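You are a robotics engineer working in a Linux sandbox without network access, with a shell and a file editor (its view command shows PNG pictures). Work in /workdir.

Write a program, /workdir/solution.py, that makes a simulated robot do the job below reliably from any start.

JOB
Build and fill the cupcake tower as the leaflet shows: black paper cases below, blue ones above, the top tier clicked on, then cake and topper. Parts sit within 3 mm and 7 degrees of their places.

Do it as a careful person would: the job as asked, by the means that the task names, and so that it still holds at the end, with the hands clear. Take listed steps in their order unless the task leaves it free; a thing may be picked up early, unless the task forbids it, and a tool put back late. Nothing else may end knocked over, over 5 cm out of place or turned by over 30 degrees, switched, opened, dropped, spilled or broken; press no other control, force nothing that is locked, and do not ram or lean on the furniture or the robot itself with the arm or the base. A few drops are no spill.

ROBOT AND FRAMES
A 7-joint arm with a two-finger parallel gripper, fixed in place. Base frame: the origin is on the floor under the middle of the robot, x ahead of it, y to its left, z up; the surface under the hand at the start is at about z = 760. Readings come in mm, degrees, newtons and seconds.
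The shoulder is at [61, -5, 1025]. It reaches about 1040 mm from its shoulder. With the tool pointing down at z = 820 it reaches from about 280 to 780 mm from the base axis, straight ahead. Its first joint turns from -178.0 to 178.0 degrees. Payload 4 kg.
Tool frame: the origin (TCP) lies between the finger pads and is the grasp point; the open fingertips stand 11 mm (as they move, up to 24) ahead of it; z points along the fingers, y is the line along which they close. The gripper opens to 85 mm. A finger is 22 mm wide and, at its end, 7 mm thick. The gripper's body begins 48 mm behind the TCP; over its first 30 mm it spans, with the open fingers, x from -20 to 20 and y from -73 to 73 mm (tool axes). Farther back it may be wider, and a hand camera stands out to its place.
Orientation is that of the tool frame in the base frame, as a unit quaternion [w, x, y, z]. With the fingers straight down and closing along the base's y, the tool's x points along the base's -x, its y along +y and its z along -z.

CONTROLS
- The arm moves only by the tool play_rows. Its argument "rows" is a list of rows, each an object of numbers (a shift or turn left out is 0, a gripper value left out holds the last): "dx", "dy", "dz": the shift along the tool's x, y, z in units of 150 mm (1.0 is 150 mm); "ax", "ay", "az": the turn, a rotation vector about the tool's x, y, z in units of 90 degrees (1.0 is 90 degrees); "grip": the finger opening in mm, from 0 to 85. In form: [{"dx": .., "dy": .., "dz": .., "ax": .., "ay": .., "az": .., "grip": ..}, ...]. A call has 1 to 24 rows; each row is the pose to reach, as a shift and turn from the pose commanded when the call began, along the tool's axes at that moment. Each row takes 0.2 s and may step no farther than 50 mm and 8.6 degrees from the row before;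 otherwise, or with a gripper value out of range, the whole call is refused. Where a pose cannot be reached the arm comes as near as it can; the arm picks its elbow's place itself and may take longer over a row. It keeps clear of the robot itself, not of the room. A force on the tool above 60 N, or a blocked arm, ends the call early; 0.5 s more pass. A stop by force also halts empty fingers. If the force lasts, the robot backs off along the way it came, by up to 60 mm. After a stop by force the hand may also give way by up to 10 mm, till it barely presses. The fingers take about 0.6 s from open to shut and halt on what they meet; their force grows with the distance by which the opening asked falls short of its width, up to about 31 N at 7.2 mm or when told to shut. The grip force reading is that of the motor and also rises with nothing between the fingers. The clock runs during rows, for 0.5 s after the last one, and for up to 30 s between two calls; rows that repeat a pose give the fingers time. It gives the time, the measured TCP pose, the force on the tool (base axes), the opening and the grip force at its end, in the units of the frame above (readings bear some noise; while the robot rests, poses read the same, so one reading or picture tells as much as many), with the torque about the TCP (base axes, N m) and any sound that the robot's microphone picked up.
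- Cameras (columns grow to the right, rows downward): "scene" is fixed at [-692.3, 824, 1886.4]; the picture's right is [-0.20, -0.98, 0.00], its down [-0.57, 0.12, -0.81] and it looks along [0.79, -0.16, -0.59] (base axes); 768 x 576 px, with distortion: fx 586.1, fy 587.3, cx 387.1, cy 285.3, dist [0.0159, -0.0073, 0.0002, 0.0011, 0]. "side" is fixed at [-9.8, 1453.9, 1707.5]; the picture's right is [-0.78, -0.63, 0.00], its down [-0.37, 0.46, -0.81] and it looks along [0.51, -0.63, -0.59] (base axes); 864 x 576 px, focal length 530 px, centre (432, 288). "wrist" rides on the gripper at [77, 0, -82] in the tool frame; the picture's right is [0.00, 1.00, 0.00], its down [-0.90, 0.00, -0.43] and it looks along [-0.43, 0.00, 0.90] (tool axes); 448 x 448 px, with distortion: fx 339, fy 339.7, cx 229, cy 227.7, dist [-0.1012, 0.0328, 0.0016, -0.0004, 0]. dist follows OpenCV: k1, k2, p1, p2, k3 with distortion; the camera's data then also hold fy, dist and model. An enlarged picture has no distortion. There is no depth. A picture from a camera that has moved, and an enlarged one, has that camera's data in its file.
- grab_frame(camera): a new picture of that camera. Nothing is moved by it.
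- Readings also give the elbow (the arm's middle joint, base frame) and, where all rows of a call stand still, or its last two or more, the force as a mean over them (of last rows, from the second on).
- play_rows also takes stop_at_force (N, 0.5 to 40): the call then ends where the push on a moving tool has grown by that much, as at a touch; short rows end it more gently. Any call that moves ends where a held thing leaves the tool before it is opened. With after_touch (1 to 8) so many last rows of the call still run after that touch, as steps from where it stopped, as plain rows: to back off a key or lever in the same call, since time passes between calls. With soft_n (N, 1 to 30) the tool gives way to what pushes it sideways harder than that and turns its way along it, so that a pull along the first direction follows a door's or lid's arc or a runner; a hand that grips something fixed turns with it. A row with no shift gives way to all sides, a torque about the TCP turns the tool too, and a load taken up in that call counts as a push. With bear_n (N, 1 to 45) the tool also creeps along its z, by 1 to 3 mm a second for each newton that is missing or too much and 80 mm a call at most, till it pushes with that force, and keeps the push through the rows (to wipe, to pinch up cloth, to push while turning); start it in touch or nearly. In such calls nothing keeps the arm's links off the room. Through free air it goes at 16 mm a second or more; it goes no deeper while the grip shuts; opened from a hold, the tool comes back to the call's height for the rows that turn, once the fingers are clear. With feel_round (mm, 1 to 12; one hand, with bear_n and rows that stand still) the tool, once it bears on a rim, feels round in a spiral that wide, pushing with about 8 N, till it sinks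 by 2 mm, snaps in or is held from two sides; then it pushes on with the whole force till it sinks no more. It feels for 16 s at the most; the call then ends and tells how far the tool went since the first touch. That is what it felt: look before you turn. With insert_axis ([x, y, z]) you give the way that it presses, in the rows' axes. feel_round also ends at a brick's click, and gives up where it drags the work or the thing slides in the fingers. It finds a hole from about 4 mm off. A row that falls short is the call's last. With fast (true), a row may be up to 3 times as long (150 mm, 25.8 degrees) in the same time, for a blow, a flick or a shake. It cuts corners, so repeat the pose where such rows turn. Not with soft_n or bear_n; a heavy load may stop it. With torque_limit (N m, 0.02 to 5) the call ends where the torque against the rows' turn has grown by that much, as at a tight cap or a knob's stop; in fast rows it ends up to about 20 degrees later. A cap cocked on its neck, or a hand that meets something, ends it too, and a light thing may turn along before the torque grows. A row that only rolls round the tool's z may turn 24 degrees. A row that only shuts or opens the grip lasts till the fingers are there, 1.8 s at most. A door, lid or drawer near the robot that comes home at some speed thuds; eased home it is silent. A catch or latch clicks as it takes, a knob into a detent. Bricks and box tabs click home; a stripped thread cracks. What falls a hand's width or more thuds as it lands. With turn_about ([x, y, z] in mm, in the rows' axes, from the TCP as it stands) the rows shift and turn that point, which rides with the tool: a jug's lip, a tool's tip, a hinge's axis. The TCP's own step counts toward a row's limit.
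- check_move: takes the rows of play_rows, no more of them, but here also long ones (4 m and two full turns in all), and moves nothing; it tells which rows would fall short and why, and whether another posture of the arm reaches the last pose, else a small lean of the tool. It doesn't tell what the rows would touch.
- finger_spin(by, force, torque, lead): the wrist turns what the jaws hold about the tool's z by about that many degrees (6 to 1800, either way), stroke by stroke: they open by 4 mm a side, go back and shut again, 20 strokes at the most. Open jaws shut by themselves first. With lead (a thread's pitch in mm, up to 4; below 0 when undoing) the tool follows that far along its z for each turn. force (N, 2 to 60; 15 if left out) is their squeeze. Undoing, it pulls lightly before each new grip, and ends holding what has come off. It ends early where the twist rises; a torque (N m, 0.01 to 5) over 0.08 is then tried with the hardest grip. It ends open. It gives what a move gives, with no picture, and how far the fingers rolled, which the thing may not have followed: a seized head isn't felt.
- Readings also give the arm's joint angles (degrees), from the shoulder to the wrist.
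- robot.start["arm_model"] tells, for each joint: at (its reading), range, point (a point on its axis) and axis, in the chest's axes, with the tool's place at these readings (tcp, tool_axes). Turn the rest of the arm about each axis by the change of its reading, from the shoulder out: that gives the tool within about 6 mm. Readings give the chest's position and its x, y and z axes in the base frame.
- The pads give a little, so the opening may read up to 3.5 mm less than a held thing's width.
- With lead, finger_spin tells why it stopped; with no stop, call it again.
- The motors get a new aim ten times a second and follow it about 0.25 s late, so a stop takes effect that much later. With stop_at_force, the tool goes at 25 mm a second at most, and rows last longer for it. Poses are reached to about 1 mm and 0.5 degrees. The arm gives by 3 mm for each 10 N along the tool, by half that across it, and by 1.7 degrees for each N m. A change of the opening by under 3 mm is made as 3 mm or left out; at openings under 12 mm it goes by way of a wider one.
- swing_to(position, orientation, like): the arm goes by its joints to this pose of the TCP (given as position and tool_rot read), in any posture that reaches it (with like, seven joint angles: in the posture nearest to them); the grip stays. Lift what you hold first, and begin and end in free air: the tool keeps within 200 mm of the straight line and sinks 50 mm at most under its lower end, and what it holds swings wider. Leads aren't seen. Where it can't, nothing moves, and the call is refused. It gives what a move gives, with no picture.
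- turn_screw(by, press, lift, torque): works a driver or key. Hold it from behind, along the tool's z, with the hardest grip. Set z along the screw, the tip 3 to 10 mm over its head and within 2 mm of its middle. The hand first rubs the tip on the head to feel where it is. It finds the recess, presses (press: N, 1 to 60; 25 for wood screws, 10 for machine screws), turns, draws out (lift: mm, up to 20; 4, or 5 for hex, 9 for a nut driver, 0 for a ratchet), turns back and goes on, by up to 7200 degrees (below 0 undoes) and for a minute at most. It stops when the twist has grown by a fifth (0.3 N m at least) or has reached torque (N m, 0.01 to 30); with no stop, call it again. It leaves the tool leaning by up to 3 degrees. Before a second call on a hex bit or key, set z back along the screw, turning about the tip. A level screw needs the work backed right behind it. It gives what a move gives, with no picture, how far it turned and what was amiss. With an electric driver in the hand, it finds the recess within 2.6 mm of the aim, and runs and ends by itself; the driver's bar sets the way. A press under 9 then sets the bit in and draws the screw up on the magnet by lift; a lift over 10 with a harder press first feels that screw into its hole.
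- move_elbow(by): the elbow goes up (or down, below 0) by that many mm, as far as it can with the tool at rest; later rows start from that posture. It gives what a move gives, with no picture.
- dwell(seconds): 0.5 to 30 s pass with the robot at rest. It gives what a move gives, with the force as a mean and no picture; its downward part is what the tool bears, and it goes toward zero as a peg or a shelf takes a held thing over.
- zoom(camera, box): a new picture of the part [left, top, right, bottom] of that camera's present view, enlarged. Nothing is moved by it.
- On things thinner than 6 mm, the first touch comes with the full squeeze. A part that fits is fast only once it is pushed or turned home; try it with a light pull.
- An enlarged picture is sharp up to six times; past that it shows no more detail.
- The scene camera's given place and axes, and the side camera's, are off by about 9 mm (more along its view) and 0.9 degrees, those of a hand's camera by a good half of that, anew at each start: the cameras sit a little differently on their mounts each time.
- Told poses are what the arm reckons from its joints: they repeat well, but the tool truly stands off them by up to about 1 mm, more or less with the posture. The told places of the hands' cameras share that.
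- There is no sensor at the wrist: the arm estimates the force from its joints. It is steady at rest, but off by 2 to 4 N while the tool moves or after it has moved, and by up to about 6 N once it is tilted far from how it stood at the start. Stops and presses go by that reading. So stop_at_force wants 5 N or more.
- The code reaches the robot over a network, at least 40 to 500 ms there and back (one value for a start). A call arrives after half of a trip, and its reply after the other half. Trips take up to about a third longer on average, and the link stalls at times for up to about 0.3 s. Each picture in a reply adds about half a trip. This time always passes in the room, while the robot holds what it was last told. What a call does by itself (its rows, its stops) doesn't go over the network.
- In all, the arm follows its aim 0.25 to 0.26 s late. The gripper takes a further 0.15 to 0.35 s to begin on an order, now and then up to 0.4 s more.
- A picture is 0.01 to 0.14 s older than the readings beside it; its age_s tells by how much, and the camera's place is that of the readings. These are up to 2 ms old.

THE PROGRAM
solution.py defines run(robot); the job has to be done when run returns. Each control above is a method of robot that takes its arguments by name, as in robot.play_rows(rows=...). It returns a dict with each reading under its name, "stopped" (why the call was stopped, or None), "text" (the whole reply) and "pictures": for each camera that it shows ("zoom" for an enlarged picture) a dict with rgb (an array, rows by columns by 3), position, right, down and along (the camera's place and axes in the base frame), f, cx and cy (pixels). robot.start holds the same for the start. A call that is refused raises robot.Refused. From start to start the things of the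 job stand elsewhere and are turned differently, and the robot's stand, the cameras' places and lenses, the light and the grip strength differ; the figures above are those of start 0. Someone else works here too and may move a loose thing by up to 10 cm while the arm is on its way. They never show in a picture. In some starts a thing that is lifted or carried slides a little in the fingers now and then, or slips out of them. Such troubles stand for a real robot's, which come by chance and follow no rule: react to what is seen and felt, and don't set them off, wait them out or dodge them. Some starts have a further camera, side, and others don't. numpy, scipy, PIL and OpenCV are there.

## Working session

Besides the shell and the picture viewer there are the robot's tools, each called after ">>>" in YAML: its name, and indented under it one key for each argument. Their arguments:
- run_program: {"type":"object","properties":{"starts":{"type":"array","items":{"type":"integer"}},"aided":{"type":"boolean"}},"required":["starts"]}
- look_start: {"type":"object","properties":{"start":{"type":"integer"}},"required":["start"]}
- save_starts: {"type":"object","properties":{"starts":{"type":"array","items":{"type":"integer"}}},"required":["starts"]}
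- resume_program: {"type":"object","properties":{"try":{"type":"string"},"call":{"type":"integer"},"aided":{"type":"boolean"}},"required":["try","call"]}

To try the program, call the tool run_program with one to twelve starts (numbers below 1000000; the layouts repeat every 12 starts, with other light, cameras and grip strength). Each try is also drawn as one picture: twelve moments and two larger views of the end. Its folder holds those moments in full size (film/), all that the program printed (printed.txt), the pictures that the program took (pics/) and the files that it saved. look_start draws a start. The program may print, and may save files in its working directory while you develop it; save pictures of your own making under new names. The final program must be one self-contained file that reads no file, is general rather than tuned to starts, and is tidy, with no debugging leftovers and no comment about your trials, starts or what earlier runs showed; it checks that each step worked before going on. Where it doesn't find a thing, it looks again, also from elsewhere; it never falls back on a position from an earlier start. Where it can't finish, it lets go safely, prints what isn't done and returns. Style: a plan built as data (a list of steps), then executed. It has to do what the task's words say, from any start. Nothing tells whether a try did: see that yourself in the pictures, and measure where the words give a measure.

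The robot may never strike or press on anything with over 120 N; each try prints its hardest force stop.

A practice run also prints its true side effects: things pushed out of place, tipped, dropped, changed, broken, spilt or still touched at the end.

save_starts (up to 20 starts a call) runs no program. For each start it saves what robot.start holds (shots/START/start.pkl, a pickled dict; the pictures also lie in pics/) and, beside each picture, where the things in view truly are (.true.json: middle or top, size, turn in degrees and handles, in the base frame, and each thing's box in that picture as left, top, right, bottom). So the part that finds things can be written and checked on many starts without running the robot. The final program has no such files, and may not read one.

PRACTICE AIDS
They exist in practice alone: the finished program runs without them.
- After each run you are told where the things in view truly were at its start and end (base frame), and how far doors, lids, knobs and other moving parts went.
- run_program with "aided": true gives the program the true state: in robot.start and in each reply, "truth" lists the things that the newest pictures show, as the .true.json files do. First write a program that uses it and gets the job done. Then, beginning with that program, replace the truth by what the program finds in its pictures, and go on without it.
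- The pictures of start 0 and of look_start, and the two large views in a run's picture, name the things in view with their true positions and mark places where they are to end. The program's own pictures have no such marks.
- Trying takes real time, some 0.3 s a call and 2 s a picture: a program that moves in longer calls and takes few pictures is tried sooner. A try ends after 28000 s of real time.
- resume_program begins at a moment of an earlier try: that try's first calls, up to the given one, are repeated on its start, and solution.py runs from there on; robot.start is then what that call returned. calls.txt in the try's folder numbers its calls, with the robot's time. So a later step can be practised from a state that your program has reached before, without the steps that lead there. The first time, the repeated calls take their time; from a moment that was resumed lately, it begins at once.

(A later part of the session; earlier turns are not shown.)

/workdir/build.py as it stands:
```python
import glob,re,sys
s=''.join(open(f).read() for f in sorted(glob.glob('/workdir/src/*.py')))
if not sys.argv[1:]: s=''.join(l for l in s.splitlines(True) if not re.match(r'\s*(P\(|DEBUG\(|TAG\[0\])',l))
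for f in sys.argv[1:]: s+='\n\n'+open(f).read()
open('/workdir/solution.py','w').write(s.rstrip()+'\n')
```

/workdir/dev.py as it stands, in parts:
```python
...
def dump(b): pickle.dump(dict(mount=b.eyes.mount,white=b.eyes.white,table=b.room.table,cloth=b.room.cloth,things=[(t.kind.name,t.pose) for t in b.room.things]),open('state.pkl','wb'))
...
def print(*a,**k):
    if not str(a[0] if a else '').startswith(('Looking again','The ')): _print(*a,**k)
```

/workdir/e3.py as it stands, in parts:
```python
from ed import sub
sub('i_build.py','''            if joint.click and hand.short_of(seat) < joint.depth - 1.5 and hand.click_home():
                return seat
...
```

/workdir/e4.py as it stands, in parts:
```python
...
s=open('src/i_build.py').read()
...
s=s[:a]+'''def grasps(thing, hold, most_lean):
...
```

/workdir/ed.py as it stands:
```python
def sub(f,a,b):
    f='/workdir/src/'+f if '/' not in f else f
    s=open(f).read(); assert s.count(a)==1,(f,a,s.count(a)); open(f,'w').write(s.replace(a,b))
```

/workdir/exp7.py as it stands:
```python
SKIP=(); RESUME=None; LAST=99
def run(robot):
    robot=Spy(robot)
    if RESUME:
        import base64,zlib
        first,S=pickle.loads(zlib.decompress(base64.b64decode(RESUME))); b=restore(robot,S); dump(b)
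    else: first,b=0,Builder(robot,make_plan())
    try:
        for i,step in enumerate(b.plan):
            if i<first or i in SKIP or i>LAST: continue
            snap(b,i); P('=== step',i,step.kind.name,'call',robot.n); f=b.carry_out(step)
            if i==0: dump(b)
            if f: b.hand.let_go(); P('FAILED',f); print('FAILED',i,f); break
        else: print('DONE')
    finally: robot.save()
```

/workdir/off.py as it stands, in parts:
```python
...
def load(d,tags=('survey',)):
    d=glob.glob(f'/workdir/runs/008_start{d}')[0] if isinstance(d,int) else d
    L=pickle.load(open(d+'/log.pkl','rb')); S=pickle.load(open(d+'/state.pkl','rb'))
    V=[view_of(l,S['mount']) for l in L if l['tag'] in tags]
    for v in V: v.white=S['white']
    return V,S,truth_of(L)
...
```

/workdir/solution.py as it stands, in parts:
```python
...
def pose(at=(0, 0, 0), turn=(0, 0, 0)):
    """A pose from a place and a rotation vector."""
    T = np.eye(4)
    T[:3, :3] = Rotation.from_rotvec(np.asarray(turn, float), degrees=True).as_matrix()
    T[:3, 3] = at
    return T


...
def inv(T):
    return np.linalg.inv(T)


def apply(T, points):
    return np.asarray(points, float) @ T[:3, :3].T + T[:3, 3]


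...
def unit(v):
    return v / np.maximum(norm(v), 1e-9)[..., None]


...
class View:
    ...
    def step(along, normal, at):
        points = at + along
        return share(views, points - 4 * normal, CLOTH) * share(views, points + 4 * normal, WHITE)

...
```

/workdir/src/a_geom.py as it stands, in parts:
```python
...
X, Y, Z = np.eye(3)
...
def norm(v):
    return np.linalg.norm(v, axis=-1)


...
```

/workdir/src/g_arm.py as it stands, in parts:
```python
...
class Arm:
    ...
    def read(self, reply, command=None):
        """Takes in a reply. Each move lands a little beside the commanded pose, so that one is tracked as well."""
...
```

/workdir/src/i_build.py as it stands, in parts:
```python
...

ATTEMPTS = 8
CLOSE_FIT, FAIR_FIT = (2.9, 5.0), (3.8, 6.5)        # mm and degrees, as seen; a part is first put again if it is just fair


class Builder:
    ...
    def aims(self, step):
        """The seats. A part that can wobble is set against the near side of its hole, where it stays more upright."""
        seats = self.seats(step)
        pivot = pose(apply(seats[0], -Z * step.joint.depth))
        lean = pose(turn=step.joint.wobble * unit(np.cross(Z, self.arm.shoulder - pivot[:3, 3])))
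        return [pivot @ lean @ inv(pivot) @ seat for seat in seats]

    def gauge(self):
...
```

```bash
cd /workdir && cat > o96.py <<'E'
import pickle,glob,sys,numpy as np,re
R={}
for d in sorted(sum((glob.glob(f'runs/{r}_*') for r in sys.argv[1:]),[])):
    try: L=pickle.load(open(d+'/log.pkl','rb')); S=pickle.load(open(d+'/state.pkl','rb'))
    except Exception as e: continue
    if 'DONE' not in open(d+'/printed.txt').read(): continue
    last={}
    for e in L:
        for t in e['truth'] or []:
            c=np.array(t['centre'])
            if 'cupcake' in t['name']:
                if c[2]>800 and 'bottom tier' in last and abs(c[2]-(807 if 'choc' in t['name'] else 887))<1.5:
                    k=[k for k,v in last.items() if v['name']==t['name'] and np.linalg.norm(v['centre']-c)<20]
                    last[k[0] if k else t['name']+str(len(last))]=t
            else: last[t['name']]=t
    R[d[5:]]=dict(last=last,bottom=S['things'][0][1],log=[l for l in open(d+'/log.txt') if l.startswith(('measure','judge','===','lean','dragged'))])
pickle.dump(R,open('ends.pkl','wb')); print(len(R))
E
python3 o96.py 039 046 056 059 060 065
cat > o97.py <<'E'
import pickle,numpy as np,re
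R=pickle.load(open('ends.pkl','rb'))
def rt(v,b):
    u=(b-[61,-5])/np.linalg.norm(b-[61,-5]); return np.array([v@u,u[0]*v[1]-u[1]*v[0]])
C=lambda t:np.array(t['centre'][:2])
A={}
def add(k,v): A.setdefault(k,[]).append(v)
for n,r in R.items():
    l=r['last']; b=C(l['bottom tier']); by=l['bottom tier']['yaw']
    ch=['bottom tier','red banded pillar','middle tier','blue banded pillar','little iced cake','life ring topper']
    for p,c in zip(ch,ch[1:]): add(c+' - parent',rt(C(l[c])-C(l[p]),b)); add(c+' - root',rt(C(l[c])-b,b))
    my=(l['middle tier']['yaw']-by+45)%90-45; add('yaw',[my,0])
    def near(c,o,yaw,R,n):
        a=np.radians(yaw+360/n*np.arange(n)); d=c-o-R*np.c_[np.cos(a),np.sin(a)]; return d[np.linalg.norm(d,axis=1).argmin()]
    worst=0
    for t in l.values():
        if 'choc' in t['name']:
            d=near(C(t),b,by,76.1,6)
            if np.linalg.norm(d)<10: add('choc',rt(d,b))
        if 'vanilla' in t['name']:
            add('van - parent',rt(near(C(t),C(l['middle tier']),by+my+45,52.1,4),b)); add('van - root',rt(near(C(t),b,by+45,52.1,4),b))
    add('told bottom - true',rt(r['bottom'][:2,3]-b,b))
    m=[x for x in r['log'] if x.startswith('measure topper')][-1]
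for k,v in A.items():
    v=np.array(v); n=np.linalg.norm(v,axis=1)
    print('%-32s n%3d mean'%(k,len(v)),v.mean(0).round(2),'sd',v.std(0).round(2),'max %.1f'%n.max(),'>2.5: %d >=3: %d'%((n>2.5).sum(),(n>=3).sum()))
E
python3 o97.py
```

```text
70
red banded pillar - parent       n 70 mean [ 0.38 -0.1 ] sd [0.43 0.46] max 1.4 >2.5: 0 >=3: 0
red banded pillar - root         n 70 mean [ 0.38 -0.1 ] sd [0.43 0.46] max 1.4 >2.5: 0 >=3: 0
middle tier - parent             n 70 mean [ 0.29 -0.07] sd [0.45 0.35] max 1.4 >2.5: 0 >=3: 0
middle tier - root               n 70 mean [ 0.66 -0.17] sd [0.48 0.48] max 1.4 >2.5: 0 >=3: 0
blue banded pillar - parent      n 70 mean [ 0.19 -0.02] sd [0.35 0.41] max 1.4 >2.5: 0 >=3: 0
blue banded pillar - root        n 70 mean [ 0.85 -0.19] sd [0.49 0.66] max 2.2 >2.5: 0 >=3: 0
little iced cake - parent        n 70 mean [-0.04  0.03] sd [0.44 0.71] max 1.4 >2.5: 0 >=3: 0
little iced cake - root          n 70 mean [ 0.81 -0.16] sd [0.51 0.81] max 2.2 >2.5: 0 >=3: 0
life ring topper - parent        n 70 mean [-0.82 -0.09] sd [1.14 1.08] max 3.0 >2.5: 1 >=3: 1
life ring topper - root          n 70 mean [-0.02 -0.25] sd [1.18 1.15] max 3.2 >2.5: 6 >=3: 4
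yaw                              n 70 mean [0.2 0. ] sd [1.01 0.  ] max 3.0 >2.5: 2 >=3: 2
choc                             n420 mean [0.51 0.19] sd [0.64 0.65] max 2.6 >2.5: 1 >=3: 0
van - parent                     n280 mean [0.32 0.13] sd [0.89 1.71] max 26.2 >2.5: 2 >=3: 1
van - root                       n280 mean [ 1.   -0.05] sd [1.01 1.78] max 24.5 >2.5: 28 >=3: 9
told bottom - true               n 70 mean [0.11 0.04] sd [0.69 0.63] max 2.3 >2.5: 0 >=3: 0
```

```bash
cd /workdir && cat > o98.py <<'E'
import pickle,glob,sys,numpy as np,re
from scipy.spatial.transform import Rotation
E=pickle.load(open('ends.pkl','rb')); out=[]
num=lambda s:np.array([float(x) for x in s.split()])
for n,r in E.items():
    d='runs/'+n; L=pickle.load(open(d+'/log.pkl','rb')); l=r['last']
    for blk in open(d+'/log.txt').read().split('=== step ')[2:]:
        k=int(blk.split()[0]); lines=blk.split('\n')
        base=[i for i,x in enumerate(lines) if re.search(r'pic \d+ base',x)]
        J=[x for x in lines if x.startswith('judge')]
        if len(base)!=1 or len(J)!=1 or 'TROUBLE' in blk: continue
        e=L[int(re.search(r'pic (\d+)',lines[base[0]]).group(1))]; w,x,y,z=e['state']['tool_rot']
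        Rm=Rotation.from_quat([x,y,z,w]).as_matrix()
        m=lines[base[0]+1]; gauge=num(re.search(r'\[([^\]]*)\]',m).group(1)) if m.startswith('measure') else None
        a=[x for x in lines if x.startswith('measure')][-1]; after=num(re.search(r'\[([^\]]*)\]',a).group(1))
        out.append(dict(run=n,k=k,R=Rm,p=np.array(e['state']['position']),judge=num(re.search(r'\[([^\]]*)\]',J[0]).group(1)),gauge=gauge,after=after))
pickle.dump(out,open('places.pkl','wb')); print(len(out))
E
python3 o98.py; cat > o99.py <<'E'
import pickle,numpy as np
E=pickle.load(open('ends.pkl','rb')); O=pickle.load(open('places.pkl','rb'))
C=lambda t:np.array(t['centre'][:2])
def near(c,o,yaw,R,n):
    a=np.radians(yaw+360/n*np.arange(n)); d=c-o-R*np.c_[np.cos(a),np.sin(a)]; return d[np.linalg.norm(d,axis=1).argmin()]
G={'red':[1],'choc':range(2,8),'middle':[8],'blue':[9],'van':range(10,14),'top':[14],'cake':[15]}
for g,ks in G.items():
    X=[];Y=[];J=[];GA=[];AF=[]
    for o in O:
        if o['k'] not in ks or o['gauge'] is None: continue
        l=E[o['run']]['last']; b=l['bottom tier']; m=l['middle tier']
        if g in('choc','van'):
            t=min((t for t in l.values() if g in t['name']),key=lambda t:np.linalg.norm(C(t)-o['after'][:2]))
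            err=near(C(t),C(b),b['yaw'],76.1,6) if g=='choc' else near(C(t),C(m),m['yaw']+45,52.1,4); c=C(t)
        elif g=='top': err=np.zeros(2); c=C(l['blue banded pillar'])
        else:
            c,p={'red':('red banded pillar','bottom tier'),'middle':('middle tier','red banded pillar'),'blue':('blue banded pillar','middle tier'),'cake':('little iced cake','blue banded pillar')}[g]
            err=C(l[c])-C(l[p]); c=C(l[c])
        if np.linalg.norm(err)>5: continue
        u=o['p'][:2]-[61,-5]; u/=np.linalg.norm(u); v=np.array([-u[1],u[0]])
        x=o['R'][:2,0]/np.linalg.norm(o['R'][:2,0]); y=np.array([-x[1],x[0]])
        X.append(np.c_[u,v,x,y]); Y.append(err); J.append(o['judge'][:2])
        GA.append(o['gauge'][:2]-C(b if o['k']<=8 else m if o['k']<=14 else l['blue banded pillar'])); AF.append(o['after'][:2]-c)
    X=np.vstack(X)
    print(g,len(Y),'mean x.u %.2f'%np.mean([X[i:i+2,0]@X[i:i+2,2] for i in range(0,len(X),2)]))
    for nm,V in (('true',Y),('judge',J),('gauge err',GA),('after err',AF)):
        V=np.concatenate(V); c,*_=np.linalg.lstsq(X,V,rcond=None); print('   %-10s rad,tan,toolx,tooly'%nm,c.round(2),'res %.2f'%np.std(V-X@c))
E
python3 o99.py
```

```text
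1000
red 70 mean x.u 0.01
   true       rad,tan,toolx,tooly [ 0.31 -0.1  -0.    0.14] res 0.43
   judge      rad,tan,toolx,tooly [ 0.07 -0.06  0.27  0.07] res 0.31
   gauge err  rad,tan,toolx,tooly [ 0.05 -0.03 -0.11  0.19] res 0.64
   after err  rad,tan,toolx,tooly [-0.14  0.03  0.15  0.17] res 0.66
choc 397 mean x.u 0.32
   true       rad,tan,toolx,tooly [ 0.52  0.21 -0.03 -0.02] res 0.64
   judge      rad,tan,toolx,tooly [-0.1   0.2   0.03  0.03] res 0.54
   gauge err  rad,tan,toolx,tooly [ 0.12  0.03  0.15 -0.02] res 0.67
   after err  rad,tan,toolx,tooly [-0.63  0.2   0.28  0.1 ] res 0.95
middle 67 mean x.u -0.24
   true       rad,tan,toolx,tooly [ 0.27 -0.02  0.06  0.14] res 0.39
   judge      rad,tan,toolx,tooly [ 0.16 -0.19 -0.01  0.05] res 0.36
   gauge err  rad,tan,toolx,tooly [ 0.16  0.08 -0.06  0.32] res 0.64
   after err  rad,tan,toolx,tooly [-0.32  0.02 -0.1   0.16] res 0.69
blue 70 mean x.u 0.18
   true       rad,tan,toolx,tooly [ 0.19 -0.    0.02 -0.06] res 0.38
   judge      rad,tan,toolx,tooly [-0.01 -0.09 -0.03  0.03] res 0.31
   gauge err  rad,tan,toolx,tooly [-0.4   0.05  0.14 -0.11] res 0.71
   after err  rad,tan,toolx,tooly [-0.51 -0.05  0.03  0.02] res 0.71
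van 260 mean x.u 0.24
   true       rad,tan,toolx,tooly [ 0.25 -0.03  0.28 -0.  ] res 0.78
   judge      rad,tan,toolx,tooly [-0.2  -0.18  0.17  0.11] res 0.67
   gauge err  rad,tan,toolx,tooly [-0.28 -0.04  0.05  0.01] res 0.65
   after err  rad,tan,toolx,tooly [-0.81 -0.25 -0.13  0.14] res 1.07
top 69 mean x.u 0.28
   true       rad,tan,toolx,tooly [0. 0. 0. 0.] res 0.00
   judge      rad,tan,toolx,tooly [ 0.51 -0.09  0.02  0.26] res 0.45
   gauge err  rad,tan,toolx,tooly [-0.28  0.07 -0.04 -0.2 ] res 0.60
   after err  rad,tan,toolx,tooly [0.04 0.01 0.04 0.03] res 0.58
cake 67 mean x.u -0.11
   true       rad,tan,toolx,tooly [ 0.04 -0.01  0.48  0.18] res 0.47
   judge      rad,tan,toolx,tooly [ 0.15 -0.1   0.41  0.07] res 0.40
   gauge err  rad,tan,toolx,tooly [ 0.   -0.01  0.04  0.08] res 0.55
   after err  rad,tan,toolx,tooly [ 0.1  -0.11 -0.02  0.  ] res 0.60
```

```bash
cd /workdir && cat > o100.py <<'E'
import pickle,numpy as np,re
E=pickle.load(open('ends.pkl','rb')); O=pickle.load(open('places.pkl','rb'))
C=lambda t:np.array(t['centre'][:2])
def rt(v,b):
    u=(b-[61,-5])/np.linalg.norm(b-[61,-5]); return np.array([v@u,u[0]*v[1]-u[1]*v[0]])
for k,name,key in ((8,'middle tier','after'),(10,'middle tier','gauge'),(15,'little iced cake','after'),(16,'little iced cake','gauge')):
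    A=[];B=[]
    for o in O:
        if o['k']!=k or o[key] is None: continue
        r=E[o['run']]; l=r['last']; b=C(l['bottom tier'])
        A.append(rt(o[key][:2]-r['bottom'][:2,3],b)); B.append(rt(C(l[name])-b,b))
    A,B=np.array(A),np.array(B); D=A-B
    print(k,name,key,len(A),'seen',A.mean(0).round(2),A.std(0).round(2),'true',B.mean(0).round(2),B.std(0).round(2),'diff',D.mean(0).round(2),D.std(0).round(2),'(rounding .41)')
for n,r in E.items():
    l=r['last']; m=C(l['middle tier'])
    for t in l.values():
        if 'vanilla' in t['name'] and abs(np.linalg.norm(C(t)-m)-52)>3: print(n,t, sum('vanilla' in t['name'] for t in l.values()))
E
python3 o100.py
```

```text
8 middle tier after 67 seen [ 0.29 -0.2 ] [0.44 0.4 ] true [ 0.67 -0.18] [0.47 0.49] diff [-0.38 -0.02] [0.48 0.61] (rounding .41)
10 middle tier gauge 68 seen [ 0.2 -0.4] [0.49 0.47] true [ 0.68 -0.18] [0.47 0.49] diff [-0.48 -0.23] [0.51 0.55] (rounding .41)
15 little iced cake after 67 seen [ 0.78 -0.32] [0.53 0.68] true [ 0.79 -0.17] [0.51 0.82] diff [-0.01 -0.15] [0.55 0.45] (rounding .41)
16 little iced cake gauge 0 seen nan nan true nan nan diff nan nan (rounding .41)
065_start346 {'name': 'mini vanilla cupcake', 'centre': [484.0, 381.0, 887.0], 'size': [45.0, 45.0, 48.0], 'yaw': -32.0, 'tilt': 8, 'foot_top_z': [860.0, 914.0]} 5/workdir/o100.py:13: RuntimeWarning: Mean of empty slice.
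  print(k,name,key,len(A),'seen',A.mean(0).round(2),A.std(0).round(2),'true',B.mean(0).round(2),B.std(0).round(2),'diff',D.mean(0).round(2),D.std(0).round(2),'(rounding .41)')
numpy/_core/_methods.py:144: RuntimeWarning: invalid value encountered in scalar divide
  ret = ret.dtype.type(ret / rcount)
numpy/_core/_methods.py:222: RuntimeWarning: Degrees of freedom <= 0 for slice
  ret = _var(a, axis=axis, dtype=dtype, out=out, ddof=ddof,
numpy/_core/_methods.py:180: RuntimeWarning: invalid value encountered in divide
  arrmean = um.true_divide(arrmean, div, out=arrmean,
numpy/_core/_methods.py:214: RuntimeWarning: invalid value encountered in scalar divide
  ret = ret.dtype.type(ret / rcount)
```

```bash
cd /workdir && cat > o101.py <<'E'
import pickle,numpy as np,re
E=pickle.load(open('ends.pkl','rb'))
num=lambda s:np.array([float(x) for x in s.split()])
G={}
for n in E:
    for blk in open('runs/'+n+'/log.txt').read().split('=== step ')[2:]:
        k=int(blk.split()[0]); lines=blk.split('\n')
        if 'TROUBLE' in blk or 'merits [-inf]' in blk or blk.count('judge')!=1: continue
        ld=[x for x in lines if x.startswith('load')]
        m=re.search(r'd \[([^\]]*)\] \[([^\]]*)\]',ld[0])
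        g={1:'red',8:'middle',9:'blue',14:'top',15:'cake',16:'topper'}.get(k,'choc' if k<8 else 'van')
        G.setdefault(g,[]).append(np.r_[num(m.group(1)),num(m.group(2))])
        # told path of the descent
        i=[i for i,x in enumerate(lines) if re.search(r'pic \d+ base',x)][-1]
        pos=lambda x:num(re.search(r'\[([^\]]*)\] j',x).group(1).replace(',',' '))
        hov=[pos(x) for x in lines[:i] if ' play ' in x][-1]
        fe=[pos(x) for x in lines[i:] if 'stop_at_force' in x]; rel=[pos(x) for x in lines[i:] if ' g=' in x]
        u=hov[:2]-[61,-5]; u/=np.linalg.norm(u)
        G.setdefault(g+' path',[]).append([(p-hov)[:2]@u for p in (fe[0],fe[-1],rel[0])])
for g,v in G.items():
    v=np.array(v); print('%-12s'%g,len(v),'median',np.median(v,0).round(2),'mad',(1.48*np.median(abs(v-np.median(v,0)),0)).round(2))
E
python3 o101.py
```

```text
red          67 median [-0.6  0.1  0.5 -0.1 -0.4  0. ] mad [0.44 0.44 0.44 0.3  0.3  0.  ]
red path     67 median [-0.18 -0.08 -0.06] mad [0.47 0.39 0.38]
choc         393 median [ 0.2  0.  -0.4  0.  -0.1  0. ] mad [0.44 0.44 0.59 0.3  0.59 0.3 ]
choc path    393 median [-0.01  0.26  0.14] mad [0.64 0.63 0.58]
blue         65 median [-0.5  0.   0.   0.1 -0.5  0. ] mad [0.59 0.44 0.44 0.3  0.3  0.  ]
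blue path    65 median [-0.22 -0.05 -0.08] mad [0.64 0.81 0.89]
van          242 median [ 0.2  0.  -0.1 -0.1  0.5  0. ] mad [0.59 0.3  0.59 0.3  0.89 0.3 ]
van path     242 median [0.12 0.21 0.13] mad [0.65 0.6  0.61]
top          69 median [-0.2  0.1 -0.1  0.  -0.2  0. ] mad [0.44 0.3  0.3  0.15 0.44 0.  ]
top path     69 median [-0.09  0.21  1.99] mad [0.46 0.73 1.21]
cake         67 median [-0.4 -0.1  0.2  0.   0.1  0. ] mad [0.59 0.3  0.74 0.15 0.44 0.15]
cake path    67 median [0.35 0.61 0.55] mad [0.63 0.84 0.83]
topper       66 median [ 0.5  0.  -0.1  0.   0.6  0. ] mad [0.44 0.3  0.44 0.3  0.37 0.15]
topper path  66 median [-0.01  0.14  0.01] mad [0.45 0.55 0.4 ]
middle       67 median [ 0.   0.  -0.2  0.   0.   0. ] mad [0.44 0.44 0.3  0.15 0.15 0.15]
middle path  67 median [-0.07  0.27  0.18] mad [0.46 0.48 0.47]
```

```bash
cd /workdir && cp -r src src_bak12 && python3 - <<'E'
from ed import sub
sub('i_build.py','''        """The seats. A part that can wobble is set against the near side of its hole, where it stays more upright."""
        seats = self.seats(step)
        pivot = pose(apply(seats[0], -Z * step.joint.depth))
        lean = pose(turn=step.joint.wobble * unit(np.cross(Z, self.arm.shoulder - pivot[:3, 3])))
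        return [pivot @ lean @ inv(pivot) @ seat for seat in seats]
''','''        """Where to aim for the seats. A part that can wobble is set against its hole's near side, to stay more upright."""
        seats = self.seats(step)
        pivot = pose(apply(seats[0], -Z * step.joint.depth))
        inward = unit((self.arm.shoulder - pivot[:3, 3]) * [1, 1, 0])
        allowance = pose(DRIFT * inward, step.joint.wobble * np.cross(Z, inward))
        return [pivot @ allowance @ inv(pivot) @ seat for seat in seats]
''')
sub('i_build.py','''ATTEMPTS = 8
''','''ATTEMPTS = 8
DRIFT = .4                                          # how far a part moves outward as the arm sets it down
''')
E
python3 build.py && python3 lint.py; python3 build.py dev.py exp7.py; cp ends.pkl ends_old.pkl
```

```text
once []
undefined set()
long []
```

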